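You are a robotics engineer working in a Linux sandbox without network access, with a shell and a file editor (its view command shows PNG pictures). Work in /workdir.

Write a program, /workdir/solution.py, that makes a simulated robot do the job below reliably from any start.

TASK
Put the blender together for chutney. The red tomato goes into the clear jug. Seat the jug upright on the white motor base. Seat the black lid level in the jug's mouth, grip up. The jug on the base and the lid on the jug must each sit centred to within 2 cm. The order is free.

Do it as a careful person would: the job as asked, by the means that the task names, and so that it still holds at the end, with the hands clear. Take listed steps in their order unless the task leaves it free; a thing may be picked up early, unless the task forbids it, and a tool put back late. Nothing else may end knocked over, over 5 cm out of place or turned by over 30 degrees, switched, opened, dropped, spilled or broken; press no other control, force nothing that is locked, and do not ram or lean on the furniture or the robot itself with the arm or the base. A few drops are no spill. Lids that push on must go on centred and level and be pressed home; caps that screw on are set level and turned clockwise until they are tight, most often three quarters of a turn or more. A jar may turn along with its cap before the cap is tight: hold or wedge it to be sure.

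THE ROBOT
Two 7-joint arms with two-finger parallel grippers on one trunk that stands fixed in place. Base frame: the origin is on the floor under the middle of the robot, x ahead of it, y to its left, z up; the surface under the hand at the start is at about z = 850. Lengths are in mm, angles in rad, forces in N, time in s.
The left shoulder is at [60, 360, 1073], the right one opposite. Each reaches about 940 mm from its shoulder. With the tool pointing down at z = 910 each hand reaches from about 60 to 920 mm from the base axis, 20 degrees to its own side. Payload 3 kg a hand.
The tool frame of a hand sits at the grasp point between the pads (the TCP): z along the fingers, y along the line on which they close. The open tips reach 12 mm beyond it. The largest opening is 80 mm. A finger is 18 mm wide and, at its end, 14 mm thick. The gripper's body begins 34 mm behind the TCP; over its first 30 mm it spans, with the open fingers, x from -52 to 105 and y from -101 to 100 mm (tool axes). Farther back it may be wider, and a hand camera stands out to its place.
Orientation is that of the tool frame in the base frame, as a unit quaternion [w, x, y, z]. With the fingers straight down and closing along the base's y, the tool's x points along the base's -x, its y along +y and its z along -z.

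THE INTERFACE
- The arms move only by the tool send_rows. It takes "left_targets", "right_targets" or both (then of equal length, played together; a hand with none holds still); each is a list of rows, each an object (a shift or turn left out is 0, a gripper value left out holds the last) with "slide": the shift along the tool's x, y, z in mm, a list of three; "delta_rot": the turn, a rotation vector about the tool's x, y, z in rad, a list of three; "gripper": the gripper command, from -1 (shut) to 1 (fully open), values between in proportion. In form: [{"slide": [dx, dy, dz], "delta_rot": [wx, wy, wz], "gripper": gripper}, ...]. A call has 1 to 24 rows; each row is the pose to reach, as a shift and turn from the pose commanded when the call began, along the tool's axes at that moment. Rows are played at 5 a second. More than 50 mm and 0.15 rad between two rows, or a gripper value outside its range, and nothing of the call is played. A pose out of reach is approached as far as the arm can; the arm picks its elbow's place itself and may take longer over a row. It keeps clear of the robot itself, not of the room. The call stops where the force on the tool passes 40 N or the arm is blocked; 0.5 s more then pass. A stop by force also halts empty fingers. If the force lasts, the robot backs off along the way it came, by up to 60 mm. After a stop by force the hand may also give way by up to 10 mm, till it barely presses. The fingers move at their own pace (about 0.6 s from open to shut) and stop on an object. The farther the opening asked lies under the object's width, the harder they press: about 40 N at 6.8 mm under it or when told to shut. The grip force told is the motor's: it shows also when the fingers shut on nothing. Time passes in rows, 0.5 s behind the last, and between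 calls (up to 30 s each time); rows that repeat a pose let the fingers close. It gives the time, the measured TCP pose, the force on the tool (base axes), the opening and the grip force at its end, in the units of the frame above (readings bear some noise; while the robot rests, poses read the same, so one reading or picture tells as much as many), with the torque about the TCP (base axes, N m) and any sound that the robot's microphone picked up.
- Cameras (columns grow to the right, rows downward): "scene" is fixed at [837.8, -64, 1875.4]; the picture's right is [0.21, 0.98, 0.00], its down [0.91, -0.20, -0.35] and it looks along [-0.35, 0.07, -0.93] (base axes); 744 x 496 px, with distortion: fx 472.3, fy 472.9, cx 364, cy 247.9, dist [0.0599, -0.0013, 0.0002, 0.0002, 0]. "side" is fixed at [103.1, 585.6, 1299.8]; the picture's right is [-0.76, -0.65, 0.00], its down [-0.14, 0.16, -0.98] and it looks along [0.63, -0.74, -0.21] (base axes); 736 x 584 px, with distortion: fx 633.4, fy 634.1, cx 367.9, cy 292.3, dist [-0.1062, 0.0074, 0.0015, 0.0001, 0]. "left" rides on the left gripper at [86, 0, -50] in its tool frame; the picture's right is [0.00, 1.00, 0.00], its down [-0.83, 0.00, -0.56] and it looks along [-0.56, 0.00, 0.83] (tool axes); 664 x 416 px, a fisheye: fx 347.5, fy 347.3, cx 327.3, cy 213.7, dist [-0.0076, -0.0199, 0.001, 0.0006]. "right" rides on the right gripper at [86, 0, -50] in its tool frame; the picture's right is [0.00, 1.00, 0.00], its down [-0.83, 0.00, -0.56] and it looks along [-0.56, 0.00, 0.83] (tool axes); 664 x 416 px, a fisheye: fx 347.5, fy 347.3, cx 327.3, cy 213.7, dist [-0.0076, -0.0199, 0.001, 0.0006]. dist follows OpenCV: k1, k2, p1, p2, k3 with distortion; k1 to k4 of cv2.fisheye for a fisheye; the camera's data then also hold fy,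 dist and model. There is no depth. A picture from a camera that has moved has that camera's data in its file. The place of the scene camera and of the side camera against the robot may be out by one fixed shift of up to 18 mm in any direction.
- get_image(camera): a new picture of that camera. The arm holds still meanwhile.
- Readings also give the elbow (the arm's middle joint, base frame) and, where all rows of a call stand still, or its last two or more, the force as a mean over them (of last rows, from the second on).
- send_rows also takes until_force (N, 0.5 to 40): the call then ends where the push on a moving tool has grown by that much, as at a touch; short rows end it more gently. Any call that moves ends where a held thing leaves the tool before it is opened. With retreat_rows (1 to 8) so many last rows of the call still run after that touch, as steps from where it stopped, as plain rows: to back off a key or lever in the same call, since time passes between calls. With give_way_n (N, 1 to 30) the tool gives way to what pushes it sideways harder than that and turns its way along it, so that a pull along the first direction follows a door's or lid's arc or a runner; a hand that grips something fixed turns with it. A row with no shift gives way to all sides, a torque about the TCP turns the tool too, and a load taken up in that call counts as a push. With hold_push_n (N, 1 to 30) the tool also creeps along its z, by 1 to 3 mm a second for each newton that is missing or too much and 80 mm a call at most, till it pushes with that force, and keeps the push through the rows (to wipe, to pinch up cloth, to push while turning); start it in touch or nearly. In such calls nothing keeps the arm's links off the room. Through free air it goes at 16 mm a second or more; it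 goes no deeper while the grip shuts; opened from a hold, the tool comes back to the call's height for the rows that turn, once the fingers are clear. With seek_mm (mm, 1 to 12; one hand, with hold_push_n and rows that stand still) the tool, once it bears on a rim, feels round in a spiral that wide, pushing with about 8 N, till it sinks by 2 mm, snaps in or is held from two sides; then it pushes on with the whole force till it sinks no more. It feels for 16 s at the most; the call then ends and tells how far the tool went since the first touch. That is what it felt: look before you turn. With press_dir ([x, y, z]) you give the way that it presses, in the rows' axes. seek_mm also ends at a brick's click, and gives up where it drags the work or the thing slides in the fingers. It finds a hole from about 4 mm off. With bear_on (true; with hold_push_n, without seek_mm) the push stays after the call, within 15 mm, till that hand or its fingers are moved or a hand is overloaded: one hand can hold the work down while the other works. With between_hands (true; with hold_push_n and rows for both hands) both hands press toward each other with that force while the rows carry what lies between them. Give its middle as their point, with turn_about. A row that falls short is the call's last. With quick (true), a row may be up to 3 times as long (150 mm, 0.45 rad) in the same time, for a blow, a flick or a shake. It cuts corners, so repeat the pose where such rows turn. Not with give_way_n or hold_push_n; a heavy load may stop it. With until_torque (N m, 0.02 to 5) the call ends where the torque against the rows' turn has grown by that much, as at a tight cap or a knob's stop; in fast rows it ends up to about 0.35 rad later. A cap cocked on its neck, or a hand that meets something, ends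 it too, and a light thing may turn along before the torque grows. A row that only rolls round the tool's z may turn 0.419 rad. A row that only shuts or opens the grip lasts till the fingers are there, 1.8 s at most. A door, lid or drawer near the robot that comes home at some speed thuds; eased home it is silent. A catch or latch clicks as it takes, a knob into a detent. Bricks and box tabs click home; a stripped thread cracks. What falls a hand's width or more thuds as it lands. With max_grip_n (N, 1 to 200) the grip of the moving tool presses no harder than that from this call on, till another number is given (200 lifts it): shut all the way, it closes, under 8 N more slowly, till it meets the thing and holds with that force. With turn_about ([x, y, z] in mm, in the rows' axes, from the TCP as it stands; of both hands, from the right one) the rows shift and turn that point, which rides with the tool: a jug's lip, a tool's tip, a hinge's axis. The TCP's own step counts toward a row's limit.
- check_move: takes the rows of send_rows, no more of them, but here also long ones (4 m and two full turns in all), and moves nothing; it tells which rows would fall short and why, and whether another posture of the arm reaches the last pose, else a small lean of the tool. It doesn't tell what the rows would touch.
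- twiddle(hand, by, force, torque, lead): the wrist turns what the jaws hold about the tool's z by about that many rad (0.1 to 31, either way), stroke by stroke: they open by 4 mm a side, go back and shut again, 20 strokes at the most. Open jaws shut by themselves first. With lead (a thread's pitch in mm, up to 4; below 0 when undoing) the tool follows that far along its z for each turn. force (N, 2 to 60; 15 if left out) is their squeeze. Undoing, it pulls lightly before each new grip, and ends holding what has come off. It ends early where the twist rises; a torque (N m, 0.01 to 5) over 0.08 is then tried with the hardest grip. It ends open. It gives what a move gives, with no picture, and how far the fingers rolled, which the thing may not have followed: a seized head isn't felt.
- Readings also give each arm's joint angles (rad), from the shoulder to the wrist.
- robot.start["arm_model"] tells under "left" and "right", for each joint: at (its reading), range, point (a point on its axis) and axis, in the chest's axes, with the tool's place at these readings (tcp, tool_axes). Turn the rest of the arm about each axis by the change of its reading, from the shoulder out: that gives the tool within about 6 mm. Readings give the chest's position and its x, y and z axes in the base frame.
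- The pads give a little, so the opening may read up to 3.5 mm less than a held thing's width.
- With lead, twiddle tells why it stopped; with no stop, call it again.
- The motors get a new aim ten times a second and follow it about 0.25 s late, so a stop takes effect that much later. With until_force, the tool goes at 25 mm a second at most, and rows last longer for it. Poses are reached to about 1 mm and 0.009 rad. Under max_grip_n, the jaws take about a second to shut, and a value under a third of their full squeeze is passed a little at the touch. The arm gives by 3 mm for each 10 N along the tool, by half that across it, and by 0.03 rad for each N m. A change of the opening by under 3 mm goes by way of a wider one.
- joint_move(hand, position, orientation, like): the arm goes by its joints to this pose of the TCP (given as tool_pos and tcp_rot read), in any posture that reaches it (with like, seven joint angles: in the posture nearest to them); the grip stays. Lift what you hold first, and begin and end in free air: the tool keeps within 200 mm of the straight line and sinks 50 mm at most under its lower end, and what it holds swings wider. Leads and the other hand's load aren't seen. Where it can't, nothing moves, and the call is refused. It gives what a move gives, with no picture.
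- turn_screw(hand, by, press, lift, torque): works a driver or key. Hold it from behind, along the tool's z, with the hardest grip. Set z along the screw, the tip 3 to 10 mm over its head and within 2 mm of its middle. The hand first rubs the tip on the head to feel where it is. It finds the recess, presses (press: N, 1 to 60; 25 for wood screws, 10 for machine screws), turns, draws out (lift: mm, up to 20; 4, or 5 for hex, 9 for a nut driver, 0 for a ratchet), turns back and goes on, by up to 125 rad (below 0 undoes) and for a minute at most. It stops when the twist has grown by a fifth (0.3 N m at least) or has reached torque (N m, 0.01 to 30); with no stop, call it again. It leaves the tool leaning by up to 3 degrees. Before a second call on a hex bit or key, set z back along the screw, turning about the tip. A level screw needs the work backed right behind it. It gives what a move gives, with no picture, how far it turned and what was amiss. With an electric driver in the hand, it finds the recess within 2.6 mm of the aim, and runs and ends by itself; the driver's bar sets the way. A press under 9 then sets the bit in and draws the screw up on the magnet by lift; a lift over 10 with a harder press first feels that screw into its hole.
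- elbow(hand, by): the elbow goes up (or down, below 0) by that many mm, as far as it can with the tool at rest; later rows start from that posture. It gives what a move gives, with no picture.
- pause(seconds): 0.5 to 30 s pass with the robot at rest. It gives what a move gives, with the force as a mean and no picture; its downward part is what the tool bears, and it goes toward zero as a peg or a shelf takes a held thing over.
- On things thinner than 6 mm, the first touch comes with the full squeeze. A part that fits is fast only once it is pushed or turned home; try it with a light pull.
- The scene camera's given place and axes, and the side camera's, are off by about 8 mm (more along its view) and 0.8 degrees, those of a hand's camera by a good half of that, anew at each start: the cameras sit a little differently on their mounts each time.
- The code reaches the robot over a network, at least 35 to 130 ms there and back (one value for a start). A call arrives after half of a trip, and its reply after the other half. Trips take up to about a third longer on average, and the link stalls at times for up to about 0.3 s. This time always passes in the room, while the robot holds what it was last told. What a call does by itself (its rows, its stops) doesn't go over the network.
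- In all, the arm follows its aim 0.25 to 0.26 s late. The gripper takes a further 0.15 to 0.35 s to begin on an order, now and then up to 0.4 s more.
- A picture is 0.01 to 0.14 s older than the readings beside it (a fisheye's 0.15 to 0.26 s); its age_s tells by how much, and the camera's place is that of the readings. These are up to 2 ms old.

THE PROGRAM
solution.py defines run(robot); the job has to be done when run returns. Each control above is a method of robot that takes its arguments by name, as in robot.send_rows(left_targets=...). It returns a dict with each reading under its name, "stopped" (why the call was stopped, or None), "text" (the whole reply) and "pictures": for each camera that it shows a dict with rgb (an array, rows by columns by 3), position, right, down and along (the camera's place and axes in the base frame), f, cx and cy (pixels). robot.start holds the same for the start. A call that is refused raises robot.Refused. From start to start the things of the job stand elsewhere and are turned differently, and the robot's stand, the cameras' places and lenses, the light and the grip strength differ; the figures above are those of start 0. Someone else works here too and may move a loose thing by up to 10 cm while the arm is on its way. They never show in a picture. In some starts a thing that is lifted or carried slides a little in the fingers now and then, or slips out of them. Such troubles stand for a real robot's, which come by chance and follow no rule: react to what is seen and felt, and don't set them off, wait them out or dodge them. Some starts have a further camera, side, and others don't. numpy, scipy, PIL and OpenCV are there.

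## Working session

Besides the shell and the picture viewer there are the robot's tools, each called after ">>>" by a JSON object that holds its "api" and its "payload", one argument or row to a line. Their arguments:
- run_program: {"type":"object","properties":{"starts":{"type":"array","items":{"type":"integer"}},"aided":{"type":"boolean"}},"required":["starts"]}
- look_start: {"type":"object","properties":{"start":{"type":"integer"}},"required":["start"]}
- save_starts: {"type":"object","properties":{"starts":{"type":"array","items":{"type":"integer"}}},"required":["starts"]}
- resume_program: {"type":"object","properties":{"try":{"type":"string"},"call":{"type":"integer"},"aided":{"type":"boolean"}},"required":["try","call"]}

Start 0 reads:
clock: 0.0
left_tool_pos: [545.9, 245.6, 1327.7]
left_tcp_rot: [0.0, 0.0, 1.0, 0.0]
left_contact_force: [0.6, 0.0, 0.1]
left_ft_torque: [0.0, 0.0, -0.02]
left_opening: 80.0
left_grip_force: 0.1
left_joint angles: [0.124, -0.122, 0.098, 1.545, 0.012, 1.719, 0.222]
left_elbow: [102.2, 348.1, 1395.3]
right_tool_pos: [561.7, -247.5, 1297.8]
right_tcp_rot: [0.0, 0.0, 1.0, 0.0]
right_contact_force: [-0.8, 0.0, 0.3]
right_ft_torque: [0.0, -0.01, 0.03]
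right_opening: 80.0
right_grip_force: 0.2
right_joint angles: [0.108, -0.106, 0.103, 1.607, 0.01, 1.639, 0.213]
right_elbow: [109.4, -346.1, 1394.3]
chest position: [0.0, 0.1, 1073.0]
chest axes: [[1.0, 0.0, 0.0], [0.0, 1.0, 0.0], [0.0, 0.0, 1.0]]
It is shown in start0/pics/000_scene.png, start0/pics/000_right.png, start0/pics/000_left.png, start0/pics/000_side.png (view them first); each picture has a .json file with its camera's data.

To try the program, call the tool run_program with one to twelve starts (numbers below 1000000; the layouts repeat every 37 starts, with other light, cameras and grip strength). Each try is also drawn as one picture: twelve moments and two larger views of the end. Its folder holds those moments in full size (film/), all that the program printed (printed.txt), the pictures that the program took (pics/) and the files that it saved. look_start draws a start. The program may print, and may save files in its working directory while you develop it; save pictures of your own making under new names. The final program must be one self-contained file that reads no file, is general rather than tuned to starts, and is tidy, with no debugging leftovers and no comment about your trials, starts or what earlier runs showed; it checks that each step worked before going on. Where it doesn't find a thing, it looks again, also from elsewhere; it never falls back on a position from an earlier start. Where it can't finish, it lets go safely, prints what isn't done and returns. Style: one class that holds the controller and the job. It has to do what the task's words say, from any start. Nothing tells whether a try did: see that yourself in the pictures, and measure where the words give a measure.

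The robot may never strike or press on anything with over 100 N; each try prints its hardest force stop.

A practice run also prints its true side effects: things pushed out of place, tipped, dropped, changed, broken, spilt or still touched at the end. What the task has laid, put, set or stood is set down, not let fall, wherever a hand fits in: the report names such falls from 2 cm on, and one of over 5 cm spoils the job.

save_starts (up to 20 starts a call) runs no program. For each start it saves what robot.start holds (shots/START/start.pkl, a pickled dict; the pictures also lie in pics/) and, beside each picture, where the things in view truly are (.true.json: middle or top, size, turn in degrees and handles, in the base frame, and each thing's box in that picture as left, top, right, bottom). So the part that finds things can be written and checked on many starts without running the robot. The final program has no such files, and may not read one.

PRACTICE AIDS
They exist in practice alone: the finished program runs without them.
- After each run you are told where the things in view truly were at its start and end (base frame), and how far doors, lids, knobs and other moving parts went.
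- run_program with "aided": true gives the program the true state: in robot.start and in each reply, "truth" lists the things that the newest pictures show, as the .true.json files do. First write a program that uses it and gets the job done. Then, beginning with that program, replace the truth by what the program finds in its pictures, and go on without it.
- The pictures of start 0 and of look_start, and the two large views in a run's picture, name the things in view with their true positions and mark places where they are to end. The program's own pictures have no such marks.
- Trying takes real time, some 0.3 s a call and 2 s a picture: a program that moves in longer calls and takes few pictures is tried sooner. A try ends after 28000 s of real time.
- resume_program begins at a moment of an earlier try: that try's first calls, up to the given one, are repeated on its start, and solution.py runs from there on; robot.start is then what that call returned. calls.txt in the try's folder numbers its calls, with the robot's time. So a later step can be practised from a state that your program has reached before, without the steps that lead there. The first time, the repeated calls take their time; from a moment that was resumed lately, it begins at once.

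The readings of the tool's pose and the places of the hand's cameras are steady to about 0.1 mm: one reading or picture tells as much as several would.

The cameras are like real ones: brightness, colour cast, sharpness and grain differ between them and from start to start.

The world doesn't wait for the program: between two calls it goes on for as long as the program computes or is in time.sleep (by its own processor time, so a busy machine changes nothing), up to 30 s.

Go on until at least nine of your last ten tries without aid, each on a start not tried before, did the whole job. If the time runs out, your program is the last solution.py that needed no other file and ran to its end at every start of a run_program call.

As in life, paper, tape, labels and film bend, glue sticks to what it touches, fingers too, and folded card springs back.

```bash
cd /workdir; ls -laR . | head -50; cat start0/pics/*.json; nproc; python3 -V; python3 -c "import cv2, scipy, numpy; print(cv2.__version__, scipy.__version__, numpy.__version__)"
```

```text
.:
total 16
drwxr-xr-x  4 agent agent 4096 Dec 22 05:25 .
drwxr-xr-x 22 root  root  4096 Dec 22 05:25 ..
drwxr-xr-x  2 agent agent 4096 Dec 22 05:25 pics
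drwxr-xr-x  3 agent agent 4096 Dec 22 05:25 start0

./pics:
total 8
drwxr-xr-x 2 agent agent 4096 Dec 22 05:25 .
drwxr-xr-x 4 agent agent 4096 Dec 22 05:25 ..

./start0:
total 12
drwxr-xr-x 3 agent agent 4096 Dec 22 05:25 .
drwxr-xr-x 4 agent agent 4096 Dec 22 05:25 ..
drwxr-xr-x 2 agent agent 4096 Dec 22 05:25 pics

./start0/pics:
total 1588
drwxr-xr-x 2 agent agent   4096 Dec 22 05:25 .
drwxr-xr-x 3 agent agent   4096 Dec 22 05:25 ..
-rw-r--r-- 1 agent agent    265 Jan  1  1970 000_left.json
-rw-r--r-- 1 agent agent 336020 Jan  1  1970 000_left.png
-rw-r--r-- 1 agent agent    270 Jan  1  1970 000_right.json
-rw-r--r-- 1 agent agent 313943 Jan  1  1970 000_right.png
-rw-r--r-- 1 agent agent    271 Jan  1  1970 000_scene.json
-rw-r--r-- 1 agent agent 474916 Jan  1  1970 000_scene.png
-rw-r--r-- 1 agent agent    274 Jan  1  1970 000_side.json
-rw-r--r-- 1 agent agent 470543 Jan  1  1970 000_side.png
{"position": [460.6, 245.5, 1378.0], "right": [-0.0003, 1.0, -0.0002], "down": [0.8265, 0.0004, 0.563], "along": [0.563, 0.0, -0.8265], "f": 347.5, "cx": 327.3, "cy": 213.7, "fy": 347.3, "dist": [-0.0076, -0.0199, 0.001, 0.0006], "model": "fisheye", "age_s": 0.244}{"position": [475.9, -246.7, 1347.9], "right": [-0.0004, 1.0, 0.0001], "down": [0.8263, 0.0002, 0.5632], "along": [0.5632, 0.0002, -0.8263], "f": 347.5, "cx": 327.3, "cy": 213.7, "fy": 347.3, "dist": [-0.0076, -0.0199, 0.001, 0.0006], "model": "fisheye", "age_s": 0.187}{"position": [837.8, -64.0, 1875.4], "right": [0.2087, 0.978, 0.0], "down": [0.9143, -0.1951, -0.355], "along": [-0.3471, 0.0741, -0.9349], "f": 472.3, "cx": 364.0, "cy": 247.9, "fy": 472.9, "dist": [0.0599, -0.0013, 0.0002, 0.0002, 0], "model": "radial", "age_s": 0.044}{"position": [103.1, 585.6, 1299.8], "right": [-0.7604, -0.6494, 0.0], "down": [-0.1377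, 0.1612, -0.9773], "along": [0.6347, -0.7431, -0.212], "f": 633.4, "cx": 367.9, "cy": 292.3, "fy": 634.1, "dist": [-0.1062, 0.0074, 0.0015, 0.0001, 0], "model": "radial", "age_s": 0.055}2
Python 3.13.15
4.12.0 1.16.1 2.3.5
```

View /workdir/start0/pics/000_scene.png

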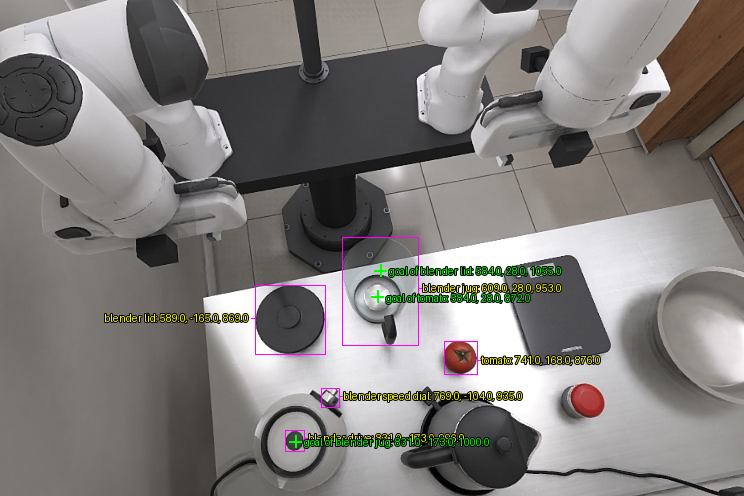

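View /workdir/start0/pics/000_right.png

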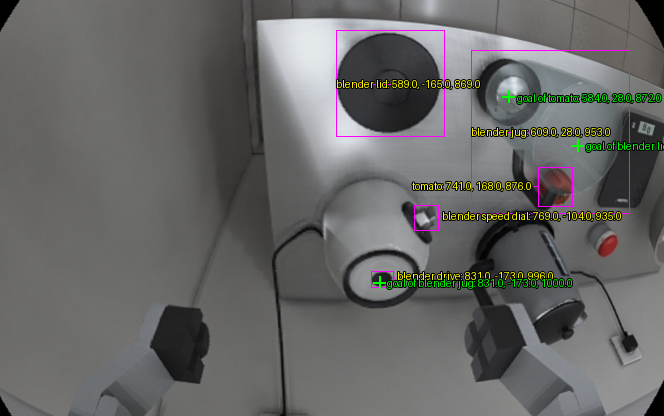

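View /workdir/start0/pics/000_left.png

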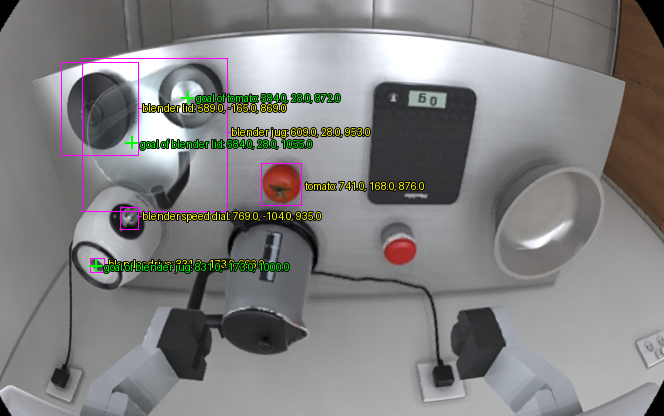

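View /workdir/start0/pics/000_side.png

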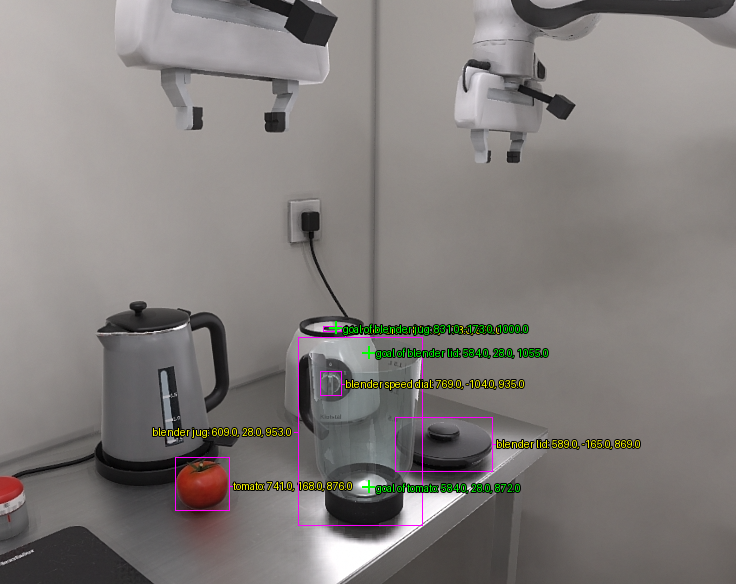

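>>> {"api": "save_starts", "payload": {
  "starts": [0,1,2,3,4,5,6,7,8,9,10,11,12,13,14,15,16,17,18,19]
}}

```text
shots/0: start.pkl, pics/000_scene.true.json, pics/000_right.true.json, pics/000_left.true.json, pics/000_side.true.json
shots/1: start.pkl, pics/000_scene.true.json, pics/000_right.true.json, pics/000_left.true.json, pics/000_side.true.json
shots/2: start.pkl, pics/000_scene.true.json, pics/000_right.true.json, pics/000_left.true.json, pics/000_side.true.json
shots/3: start.pkl, pics/000_scene.true.json, pics/000_right.true.json, pics/000_left.true.json, pics/000_side.true.json
shots/4: start.pkl, pics/000_scene.true.json, pics/000_right.true.json, pics/000_left.true.json, pics/000_side.true.json
shots/5: start.pkl, pics/000_scene.true.json, pics/000_right.true.json, pics/000_left.true.json, pics/000_side.true.json
shots/6: start.pkl, pics/000_scene.true.json, pics/000_right.true.json, pics/000_left.true.json, pics/000_side.true.json
shots/7: start.pkl, pics/000_scene.true.json, pics/000_right.true.json, pics/000_left.true.json, pics/000_side.true.json
shots/8: start.pkl, pics/000_scene.true.json, pics/000_right.true.json, pics/000_left.true.json, pics/000_side.true.json
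shots/9: start.pkl, pics/000_scene.true.json, pics/000_right.true.json, pics/000_left.true.json, pics/000_side.true.json
shots/10: start.pkl, pics/000_scene.true.json, pics/000_right.true.json, pics/000_left.true.json, pics/000_side.true.json
shots/11: start.pkl, pics/000_scene.true.json, pics/000_right.true.json, pics/000_left.true.json, pics/000_side.true.json
shots/12: start.pkl, pics/000_scene.true.json, pics/000_right.true.json, pics/000_left.true.json, pics/000_side.true.json
shots/13: start.pkl, pics/000_scene.true.json, pics/000_right.true.json, pics/000_left.true.json, pics/000_side.true.json
shots/14: start.pkl, pics/000_scene.true.json, pics/000_right.true.json, pics/000_left.true.json, pics/000_side.true.json
shots/15: start.pkl, pics/000_scene.true.json, pics/000_right.true.json, pics/000_left.true.json, pics/000_side.true.json
shots/16: start.pkl, pics/000_scene.true.json, pics/000_right.true.json, pics/000_left.true.json, pics/000_side.true.json
shots/17: start.pkl, pics/000_scene.true.json, pics/000_right.true.json, pics/000_left.true.json, pics/000_side.true.json
shots/18: start.pkl, pics/000_scene.true.json, pics/000_right.true.json, pics/000_left.true.json, pics/000_side.true.json
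shots/19: start.pkl, pics/000_scene.true.json, pics/000_right.true.json, pics/000_left.true.json, pics/000_side.true.json
```

```bash
cd /workdir; ls shots/0 shots/0/pics; cat shots/0/pics/000_scene.true.json; echo; python3 -c "
import pickle
s=pickle.load(open('shots/0/start.pkl','rb'))
for k,v in s.items():
    if k=='pictures':
        for c,p in v.items():
            print(c,{a:(b if a!='rgb' else b.shape) for a,b in p.items()})
    else: print(k,repr(v))
"
```

```text
shots/0:
pics
start.pkl

shots/0/pics:
000_left.json
000_left.png
000_left.true.json
000_right.json
000_right.png
000_right.true.json
000_scene.json
000_scene.png
000_scene.true.json
000_side.json
000_side.png
000_side.true.json
{"time_s": 0.0, "things": [{"name": "tomato", "centre": [741.0, 168.0, 876.0], "corners": [[754.0, 199.0, 880.0], [711.0, 180.0, 876.0], [732.0, 137.0, 877.0], [773.0, 159.0, 874.0]], "top_z": 902.0, "box": [444, 341, 477, 374]}, {"name": "blender jug", "top": [584.0, 28.0, 872.0], "size": [70.0, 70.0], "yaw": 0.0}, {"name": "blender jug", "centre": [609.0, 28.0, 953.0], "size": [190.0, 136.0, 205.0], "yaw": 0.0, "tilt": 0, "foot_top_z": [850.0, 1055.0], "handles": [[692.0, 28.0, 977.0]], "box": [342, 237, 418, 345]}, {"name": "blender's base", "top": [831.0, -173.0, 1000.0], "size": [24.0, 24.0], "yaw": -48.0}, {"name": "blender lid", "centre": [589.0, -165.0, 869.0], "size": [148.0, 144.0, 39.0], "yaw": -33.0, "tilt": 0, "foot_top_z": [850.0, 889.0], "handles": [[589.0, -165.0, 883.0]], "box": [255, 285, 325, 354]}, {"name": "blender jug's rim", "top": [584.0, 28.0, 1055.0], "size": [24.0, 24.0], "yaw": 90.0}, {"name": "blender drive", "centre": [831.0, -173.0, 996.0], "moves": "turns", "axis": [0.0, 0.0, 1.0], "pivot": [831.0, -173.0, 1001.0], "now": -0.0, "shut_open": [0.0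, 180.0], "box": [285, 430, 304, 451]}, {"name": "blender speed dial", "centre": [769.0, -104.0, 935.0], "handles": [[770.0, -105.0, 935.0]], "moves": "turns", "axis": [0.67, -0.74, -0.06], "pivot": [777.0, -113.0, 934.0], "now": 0.0, "shut_open": [0.0, 120.0], "box": [321, 388, 339, 407]}]}
stopped None
text 'clock: 0.0\nleft_tool_pos: [545.9, 245.6, 1327.7]\nleft_tcp_rot: [0.0, 0.0, 1.0, 0.0]\nleft_contact_force: [0.6, 0.0, 0.1]\nleft_ft_torque: [0.0, 0.0, -0.02]\nleft_opening: 80.0\nleft_grip_force: 0.1\nleft_joint angles: [0.124, -0.122, 0.098, 1.545, 0.012, 1.719, 0.222]\nleft_elbow: [102.2, 348.1, 1395.3]\nright_tool_pos: [561.7, -247.5, 1297.8]\nright_tcp_rot: [0.0, 0.0, 1.0, 0.0]\nright_contact_force: [-0.8, 0.0, 0.3]\nright_ft_torque: [0.0, -0.01, 0.03]\nright_opening: 80.0\nright_grip_force: 0.2\nright_joint angles: [0.108, -0.106, 0.103, 1.607, 0.01, 1.639, 0.213]\nright_elbow: [109.4, -346.1, 1394.3]\nchest position: [0.0, 0.1, 1073.0]\nchest axes: [[1.0, 0.0, 0.0], [0.0, 1.0, 0.0], [0.0, 0.0, 1.0]]'
clock 0.0
left_tool_pos [545.9, 245.6, 1327.7]
left_tcp_rot [0.0, 0.0, 1.0, 0.0]
left_contact_force [0.6, 0.0, 0.1]
left_ft_torque [0.0, 0.0, -0.02]
left_opening 80.0
left_grip_force 0.1
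left_joint angles [0.124, -0.122, 0.098, 1.545, 0.012, 1.719, 0.222]
left_elbow [102.2, 348.1, 1395.3]
right_tool_pos [561.7, -247.5, 1297.8]
right_tcp_rot [0.0, 0.0, 1.0, 0.0]
right_contact_force [-0.8, 0.0, 0.3]
right_ft_torque [0.0, -0.01, 0.03]
right_opening 80.0
right_grip_force 0.2
right_joint angles [0.108, -0.106, 0.103, 1.607, 0.01, 1.639, 0.213]
right_elbow [109.4, -346.1, 1394.3]
chest position [0.0, 0.1, 1073.0]
chest axes [[1.0, 0.0, 0.0], [0.0, 1.0, 0.0], [0.0, 0.0, 1.0]]
scene {'position': array([ 837.8,  -64. , 1875.4]), 'right': array([0.2087, 0.978 , 0.    ]), 'down': array([ 0.9143, -0.1951, -0.355 ]), 'along': array([-0.3471,  0.0741, -0.9349]), 'f': 472.3, 'cx': 364.0, 'cy': 247.9, 'fy': 472.9, 'dist': array([ 0.0599, -0.0013,  0.0002,  0.0002,  0.    ]), 'model': 'radial', 'age_s': 0.044, 'rgb': (496, 744, 3)}
right {'position': array([ 475.9, -246.7, 1347.9]), 'right': array([-4.e-04,  1.e+00,  1.e-04]), 'down': array([8.263e-01, 2.000e-04, 5.632e-01]), 'along': array([ 5.632e-01,  2.000e-04, -8.263e-01]), 'f': 347.5, 'cx': 327.3, 'cy': 213.7, 'fy': 347.3, 'dist': array([-0.0076, -0.0199,  0.001 ,  0.0006]), 'model': 'fisheye', 'age_s': 0.187, 'rgb': (416, 664, 3)}
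left {'position': array([ 460.6,  245.5, 1378. ]), 'right': array([-3.e-04,  1.e+00, -2.e-04]), 'down': array([8.265e-01, 4.000e-04, 5.630e-01]), 'along': array([ 0.563 ,  0.    , -0.8265]), 'f': 347.5, 'cx': 327.3, 'cy': 213.7, 'fy': 347.3, 'dist': array([-0.0076, -0.0199,  0.001 ,  0.0006]), 'model': 'fisheye', 'age_s': 0.244, 'rgb': (416, 664, 3)}
side {'position': array([ 103.1,  585.6, 1299.8]), 'right': array([-0.7604, -0.6494,  0.    ]), 'down': array([-0.1377,  0.1612, -0.9773]), 'along': array([ 0.6347, -0.7431, -0.212 ]), 'f': 633.4, 'cx': 367.9, 'cy': 292.3, 'fy': 634.1, 'dist': array([-1.062e-01,  7.400e-03,  1.500e-03,  1.000e-04,  0.000e+00]), 'model': 'radial', 'age_s': 0.055, 'rgb': (584, 736, 3)}
arm_model {'left': {'at': [0.12392, -0.1227, 0.09704, 1.54514, 0.01204, 1.71863, 0.22183], 'range': [[-2.86234, 2.86234], [-1.72788, 1.72788], [-2.86234, 2.86234], [0.10472, 3.03687], [-2.86234, 2.86234], [-0.57596, 3.12414], [-3.64774, 2.07694]], 'point': [[60.0, 360.0, 0.0], [60.0, 360.0, 0.0], [21.6, 364.8, 313.6], [101.5, 346.8, 323.7], [459.9, 264.9, 461.8], [459.9, 264.9, 461.8], [545.8, 245.5, 354.8]], 'axis': [[0.0, 0.0, -1.0], [0.1235, 0.9923, 0.0], [0.1215, -0.0151, -0.9925], [0.2184, 0.9758, 0.0119], [-0.9649, 0.2177, -0.1472], [0.2201, 0.9755, 0.0], [0.0001, 0.0, 1.0]], 'slides': [False, False, False, False, False, False, False], 'tcp': [545.8, 245.5, 254.8], 'tool_axes': [[-1.0, 0.0, 0.0001], [0.0, 1.0, 0.0], [-0.0001, 0.0, -1.0]]}, 'right': {'at': [0.10856, -0.10612, 0.1035, 1.60727, 0.011, 1.63974, 0.21223], 'range': [[-2.86234, 2.86234], [-1.72788, 1.72788], [-2.86234, 2.86234], [0.10472, 3.03687], [-2.86234, 2.86234], [-0.57596, 3.12414], [-3.64774, 2.07694]], 'point': [[60.0, -360.0, 0.0], [60.0, -360.0, 0.0], [26.7, -363.6, 314.2], [106.9, -346.3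, 322.9], [475.7, -265.9, 431.7], [475.7, -265.9, 431.7], [561.7, -247.4, 324.7]], 'axis': [[0.0, 0.0, 1.0], [-0.1083, 0.9941, 0.0], [-0.1052, -0.0115, 0.9944], [-0.2099, 0.9777, -0.0109], [0.9752, 0.2101, 0.0689], [-0.2106, 0.9776, 0.0], [0.0001, 0.0001, -1.0]], 'slides': [False, False, False, False, False, False, False], 'tcp': [561.7, -247.4, 224.7], 'tool_axes': [[-1.0, 0.0, -0.0001], [0.0, 1.0, 0.0001], [0.0001, 0.0001, -1.0]]}}
```

>>> {"api": "save_starts", "payload": {
  "starts": [20,21,22,23,24,25,26,27,28,29,30,31,32,33,34,35,36,37,38,39]
}}

```text
shots/20: start.pkl, pics/000_scene.true.json, pics/000_right.true.json, pics/000_left.true.json, pics/000_side.true.json
shots/21: start.pkl, pics/000_scene.true.json, pics/000_right.true.json, pics/000_left.true.json, pics/000_side.true.json
shots/22: start.pkl, pics/000_scene.true.json, pics/000_right.true.json, pics/000_left.true.json, pics/000_side.true.json
shots/23: start.pkl, pics/000_scene.true.json, pics/000_right.true.json, pics/000_left.true.json, pics/000_side.true.json
shots/24: start.pkl, pics/000_scene.true.json, pics/000_right.true.json, pics/000_left.true.json, pics/000_side.true.json
shots/25: start.pkl, pics/000_scene.true.json, pics/000_right.true.json, pics/000_left.true.json, pics/000_side.true.json
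shots/26: start.pkl, pics/000_scene.true.json, pics/000_right.true.json, pics/000_left.true.json, pics/000_side.true.json
shots/27: start.pkl, pics/000_scene.true.json, pics/000_right.true.json, pics/000_left.true.json, pics/000_side.true.json
shots/28: start.pkl, pics/000_scene.true.json, pics/000_right.true.json, pics/000_left.true.json, pics/000_side.true.json
shots/29: start.pkl, pics/000_scene.true.json, pics/000_right.true.json, pics/000_left.true.json, pics/000_side.true.json
shots/30: start.pkl, pics/000_scene.true.json, pics/000_right.true.json, pics/000_left.true.json, pics/000_side.true.json
shots/31: start.pkl, pics/000_scene.true.json, pics/000_right.true.json, pics/000_left.true.json, pics/000_side.true.json
shots/32: start.pkl, pics/000_scene.true.json, pics/000_right.true.json, pics/000_left.true.json, pics/000_side.true.json
shots/33: start.pkl, pics/000_scene.true.json, pics/000_right.true.json, pics/000_left.true.json, pics/000_side.true.json
shots/34: start.pkl, pics/000_scene.true.json, pics/000_right.true.json, pics/000_left.true.json, pics/000_side.true.json
shots/35: start.pkl, pics/000_scene.true.json, pics/000_right.true.json, pics/000_left.true.json, pics/000_side.true.json
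shots/36: start.pkl, pics/000_scene.true.json, pics/000_right.true.json, pics/000_left.true.json, pics/000_side.true.json
shots/37: start.pkl, pics/000_scene.true.json, pics/000_right.true.json, pics/000_left.true.json, pics/000_side.true.json
shots/38: start.pkl, pics/000_scene.true.json, pics/000_right.true.json, pics/000_left.true.json, pics/000_side.true.json
shots/39: start.pkl, pics/000_scene.true.json, pics/000_right.true.json, pics/000_left.true.json, pics/000_side.true.json
```

```bash
cd /workdir; mkdir -p dev viz; cat > dev/sheet.py <<'E'
import pickle,sys,numpy as np,cv2
cam=sys.argv[1]; ids=[int(a) for a in sys.argv[3:]]
ims=[]
for i in ids:
    s=pickle.load(open(f'shots/{i}/start.pkl','rb'))
    if cam in s['pictures']:
        im=s['pictures'][cam]['rgb'].copy()
    else: im=np.zeros((416,664,3),np.uint8)
    im=cv2.resize(im,(660,440),interpolation=cv2.INTER_AREA)
    cv2.putText(im,str(i),(5,25),0,0.9,(255,255,0),2)
    ims.append(im)
while len(ims)%3: ims.append(ims[0]*0)
g=np.vstack([np.hstack(ims[k:k+3]) for k in range(0,len(ims),3)])
cv2.imwrite(sys.argv[2],g[...,::-1])
E
python3 dev/sheet.py scene viz/a.png 1 2 3 4 5 6 7 8 9; python3 dev/sheet.py scene viz/b.png 10 11 12 13 14 15 16 17 18
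```

```text
(no output)
```

View /workdir/viz/a.png

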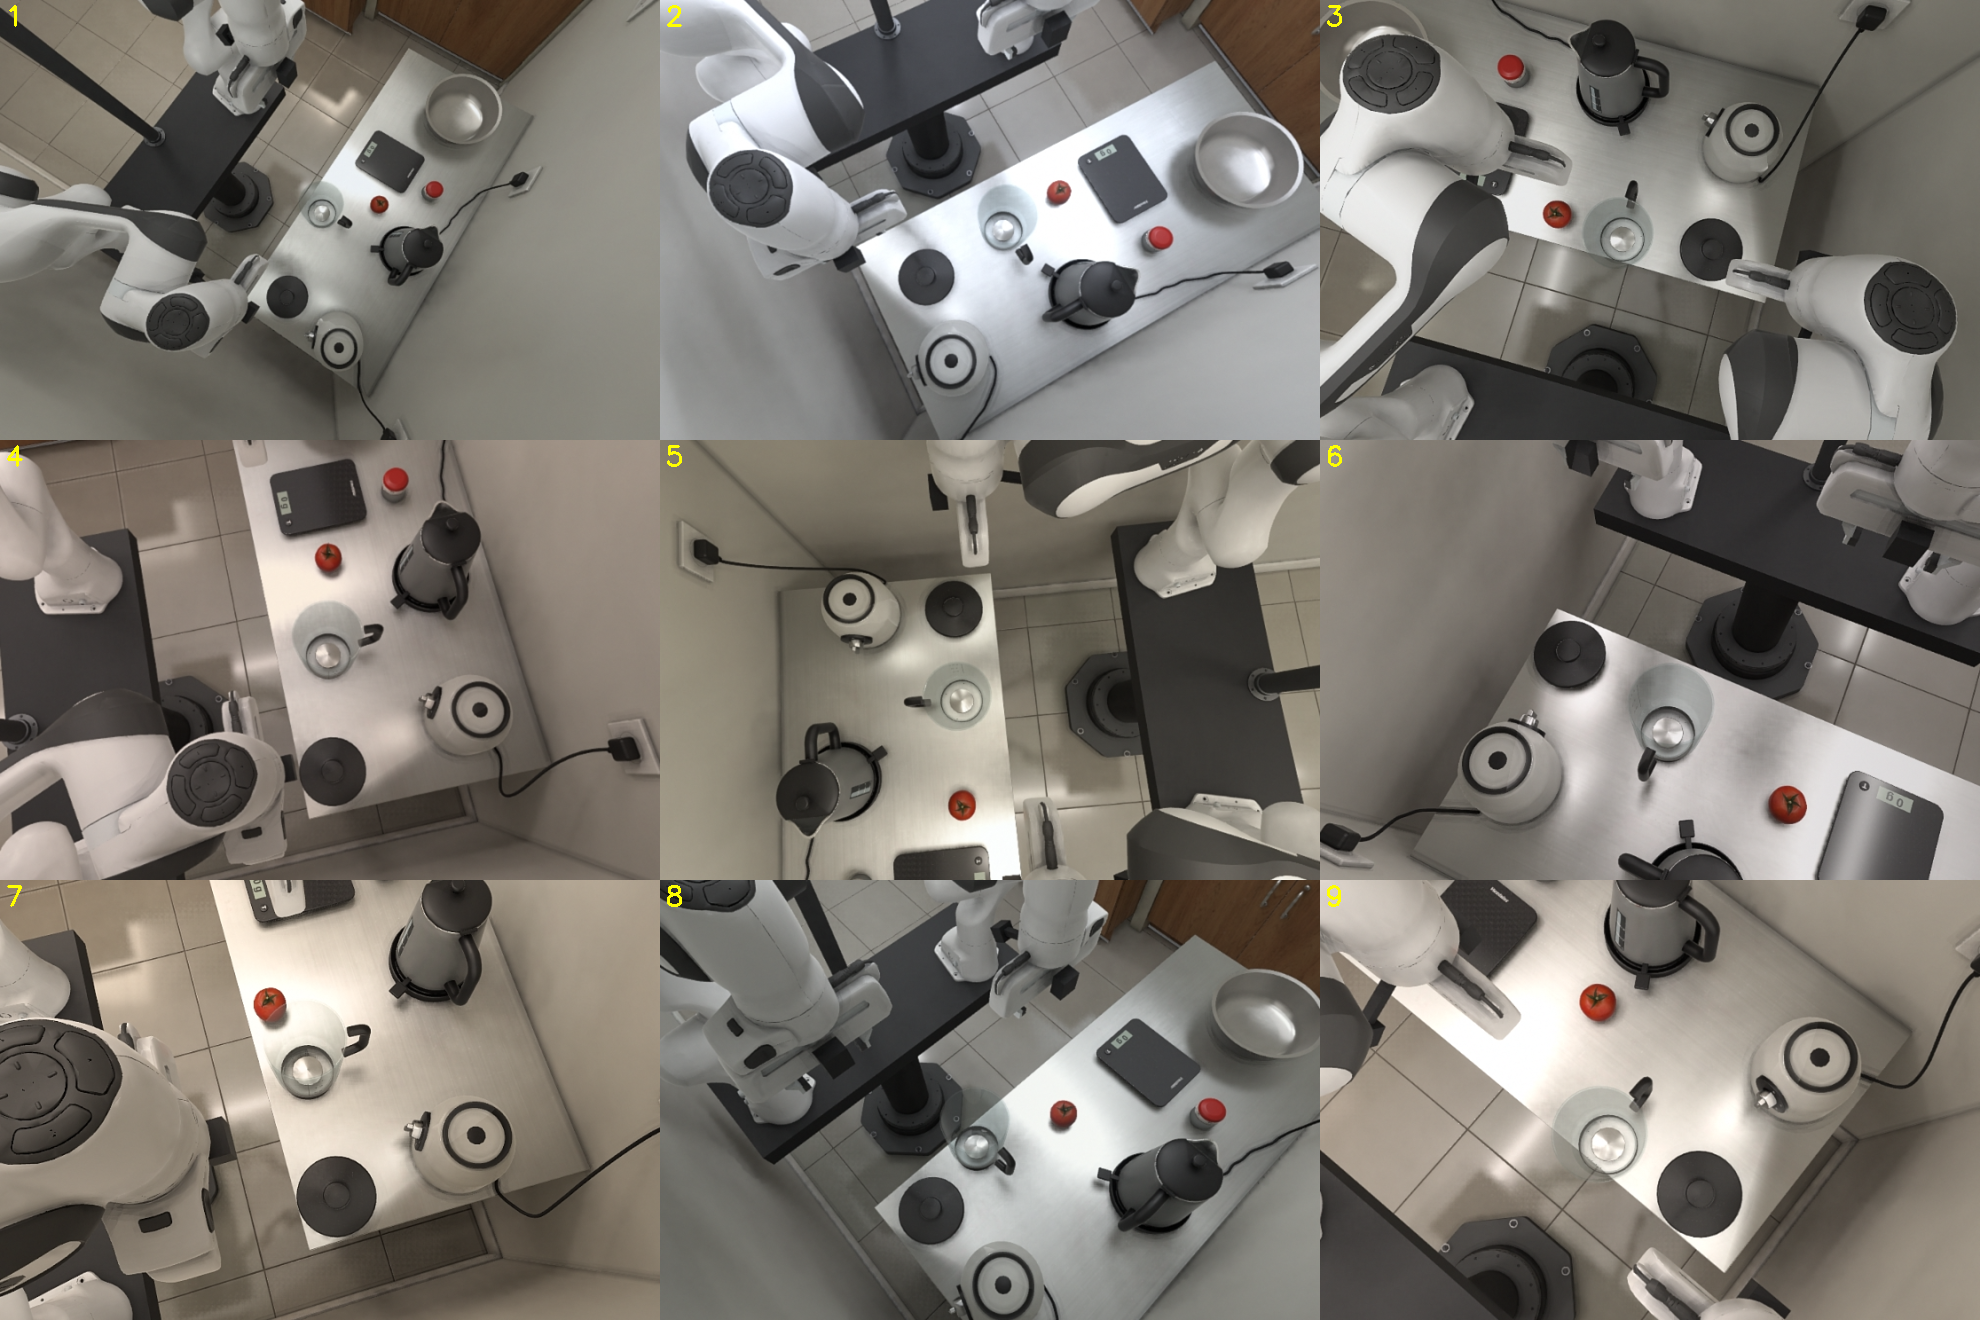

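View /workdir/viz/b.png

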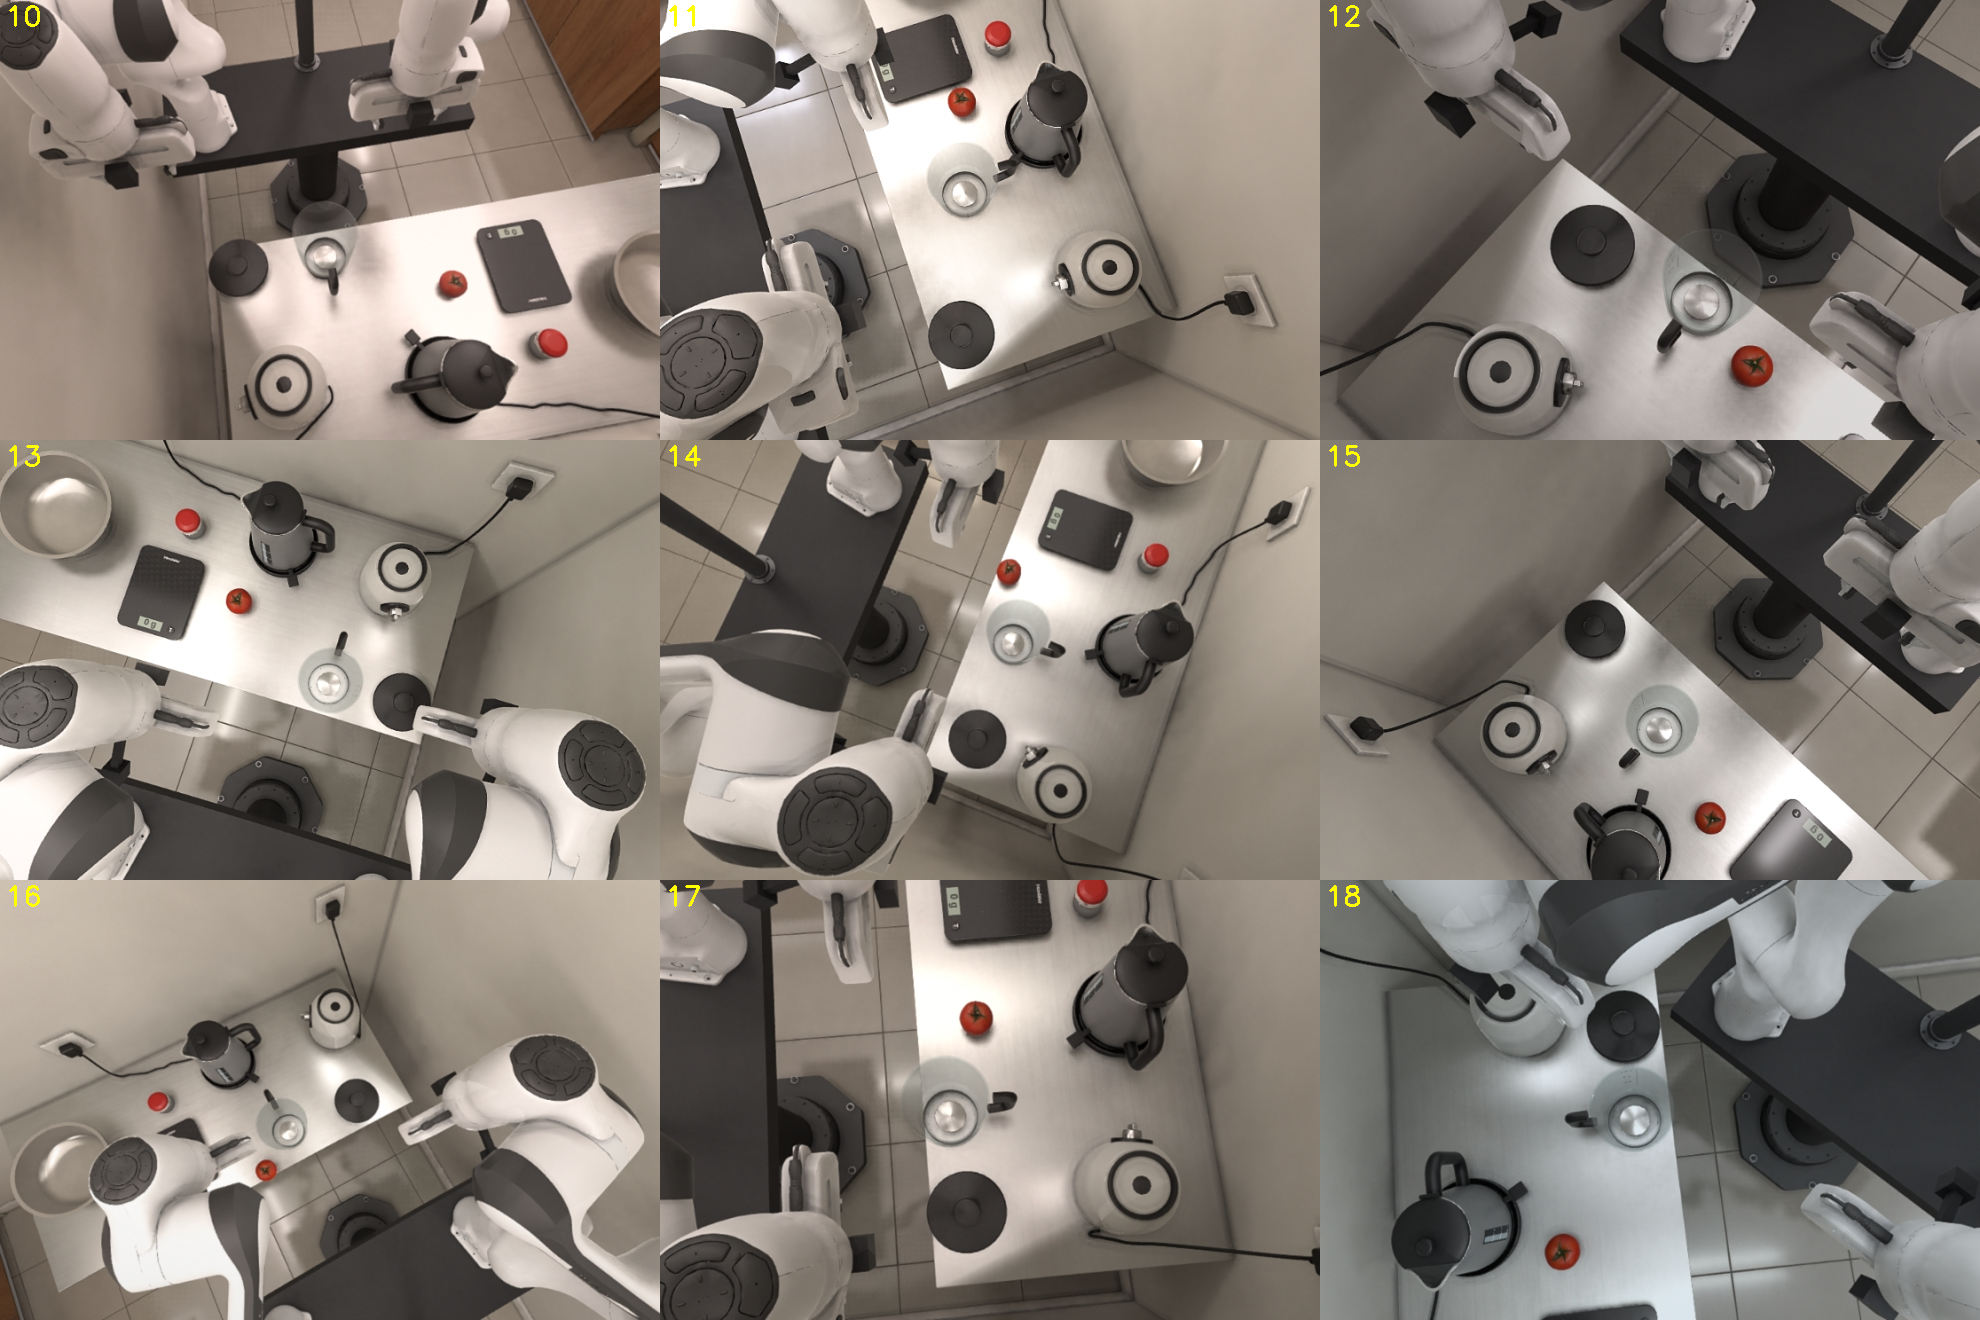

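```bash
cd /workdir; cat > dev/tr.py <<'E'
import json,pickle,numpy as np,glob
def truth(i):
    T={}
    for f in glob.glob(f'/workdir/shots/{i}/pics/*.true.json'):
        for t in json.load(open(f))['things']:
            n=t['name']+('_top' if 'top' in t else '')
            T[n]=t
    return T
if __name__=='__main__':
  for i in range(40):
    T=truth(i); s=pickle.load(open(f'shots/{i}/start.pkl','rb'))
    j=T['blender jug']; r=T["blender jug's rim_top"]['top']; h=j['handles'][0]
    ha=np.degrees(np.arctan2(h[1]-r[1],h[0]-r[0]))
    b=T["blender's base_top"]; d=T.get('blender speed dial',{}).get('centre',[0,0,0])
    f=lambda v:' '.join('%5d'%x for x in v)
    print('%2d'%i,'tom',f(T['tomato']['centre']),'%d'%T['tomato']['top_z'],'|jug',f(r),'%4d'%ha,'%d'%np.hypot(h[1]-r[1],h[0]-r[0]),f(j['size']),'|lid',f(T['blender lid']['centre']),f(T['blender lid']['size']),'|base',f(b['top']),'%4d'%np.degrees(np.arctan2(d[1]-b['top'][1],d[0]-b['top'][0])),len(s['pictures']))
E
python3 dev/tr.py
```

```text
 0 tom   741   168   876 902 |jug   584    28  1055    0 108   190   136   205 |lid   589  -165   869   148   144    39 |base   831  -173  1000  131 4
 1 tom   784   233   876 902 |jug   623    91  1055    0 108   190   136   205 |lid   683  -227   869   148   144    39 |base   903  -245  1000 -158 4
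 2 tom   634   171   876 902 |jug   654   -16  1055    0 108   190   136   205 |lid   665  -254   869   148   144    39 |base   873  -278  1000  -98 4
 3 tom   565   178   876 902 |jug   550    14  1055    0 108   190   136   205 |lid   584  -194   869   148   144    39 |base   839  -195  1000  166 4
 4 tom   670   230   876 902 |jug   617    -5  1055    0 108   190   136   205 |lid   571  -261   869   148   144    39 |base   881  -206  1000  166 4
 5 tom   671   220   876 902 |jug   651   -22  1055    0 108   190   136   205 |lid   651  -257   869   148   144    39 |base   873  -262  1000  163 4
 6 tom   687   180   876 902 |jug   656   -69  1055    0 108   190   136   205 |lid   587  -319   869   148   144    39 |base   848  -294  1000  160 4
 7 tom   550   128   876 902 |jug   586   -25  1055    0 108   190   136   205 |lid   573  -270   869   148   144    39 |base   817  -246  1000  163 4
 8 tom   638   129   876 902 |jug   556   -85  1055    0 108   190   136   205 |lid   595  -257   869   148   144    39 |base   813  -249  1000  162 4
 9 tom   726   122   876 902 |jug   540   -56  1055    0 108   190   136   205 |lid   575  -232   869   148   144    39 |base   850  -238  1000  164 4
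10 tom   700   215   876 902 |jug   575   -77  1055    0 108   190   136   205 |lid   559  -294   869   148   144    39 |base   853  -212  1000  166 4
11 tom   740   210   876 902 |jug   675     2  1055    0 108   190   136   205 |lid   566  -295   869   148   144    39 |base   895  -257  1000  163 4
12 tom   592   143   876 902 |jug   559    18  1055    0 108   190   136   205 |lid   595  -191   869   148   144    39 |base   840  -137  1000  121 4
13 tom   715   200   876 902 |jug   578   -81  1055    0 108   190   136   205 |lid   588  -273   869   148   144    39 |base   875  -165  1000  169 4
14 tom   531   214   876 902 |jug   609    39  1055    0 108   190   136   205 |lid   611  -221   869   148   144    39 |base   819  -249  1000  163 4
15 tom   782   219   876 902 |jug   723    11  1055    0 108   190   136   205 |lid   655  -269   869   148   144    39 |base   938  -194  1000  168 4
16 tom   522   178   876 902 |jug   600    61  1055    0 108   190   136   205 |lid   584  -182   869   148   144    39 |base   853  -240  1000  164 4
17 tom   618    96   876 902 |jug   551   -92  1055    0 108   190   136   205 |lid   566  -270   869   148   144    39 |base   854  -252  1000  163 4
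18 tom   697  -339   876 902 |jug   422  -387  1055  -45 108   190   136   205 |lid   287  -525   869   148   144    39 |base   393  -697  1000  119 4
19 tom   698   184   876 902 |jug   674   -15  1055    0 108   190   136   205 |lid   569  -270   869   148   144    39 |base   926  -214  1000  166 4
20 tom   644   187   876 902 |jug   614    61  1055    0 108   190   136   205 |lid   605  -224   869   148   144    39 |base   883  -131  1000  171 4
21 tom   691   199   876 902 |jug   575    57  1055    0 108   190   136   205 |lid   564  -142   869   148   144    39 |base   775  -273  1000  160 4
22 tom   672   115   876 902 |jug   564   -88  1055    0 108   190   136   205 |lid   597  -277   869   148   144    39 |base   848  -235  1000  175 4
23 tom   619   249   876 902 |jug   627   106  1055    0 108   190   136   205 |lid   583  -191   869   148   144    39 |base   854  -228  1000  165 4
24 tom   537   216   876 902 |jug   605     5  1055    0 108   190   136   205 |lid   608  -227   869   148   144    39 |base   834  -208  1000  165 4
25 tom   719   196   876 902 |jug   610    21  1055    0 108   190   136   205 |lid   581  -200   869   148   144    39 |base   893  -205  1000  167 4
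26 tom   748   143   876 902 |jug   582   -20  1055    0 108   190   136   205 |lid   590  -201   869   148   144    39 |base   865  -184  1000  167 4
27 tom   640  -359   876 902 |jug   454  -431  1055  -44 108   190   136   205 |lid   283  -551   869   148   144    39 |base   417  -677  1000  129 4
28 tom   674   242   876 902 |jug   589    31  1055    0 108   190   136   205 |lid   603  -199   869   148   144    39 |base   858  -219  1000 -118 4
29 tom   762   167   876 902 |jug   614   -87  1055    0 108   190   136   205 |lid   667  -272   869   148   144    39 |base   890  -208  1000  166 4
30 tom   727   167   876 902 |jug   657     6  1055    0 108   190   136   205 |lid   595  -204   869   148   144    39 |base   799  -257  1000  162 4
31 tom   709   196   876 902 |jug   671    51  1055    0 108   190   136   205 |lid   573  -138   869   148   144    39 |base   835  -223  1000  165 4
32 tom   645   207   876 902 |jug   601    51  1055    0 108   190   136   205 |lid   596  -125   869   148   144    39 |base   862  -240  1000  164 4
33 tom   681   265   876 902 |jug   645    29  1055    0 108   190   136   205 |lid   578  -197   869   148   144    39 |base   847  -267  1000  162 4
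34 tom   683   183   876 902 |jug   569     1  1055    0 108   190   136   205 |lid   595  -197   869   148   144    39 |base   955  -253   927  165 4
35 tom   651   260   876 902 |jug   572    95  1055    0 108   190   136   205 |lid   635   -94   869   148   144    39 |base   872  -160  1000  169 4
36 tom   679  -292   876 902 |jug   540  -408  1055  -45 107   190   136   205 |lid   288  -527   869   148   144    39 |base   420  -721  1000  120 4
37 tom   741   168   876 902 |jug   584    28  1055    0 108   190   136   205 |lid   589  -165   869   148   144    39 |base   831  -173  1000  131 4
38 tom   784   233   876 902 |jug   623    91  1055    0 108   190   136   205 |lid   683  -227   869   148   144    39 |base   903  -245  1000 -158 4
39 tom   634   171   876 902 |jug   654   -16  1055    0 108   190   136   205 |lid   665  -254   869   148   144    39 |base   873  -278  1000  162 4
```

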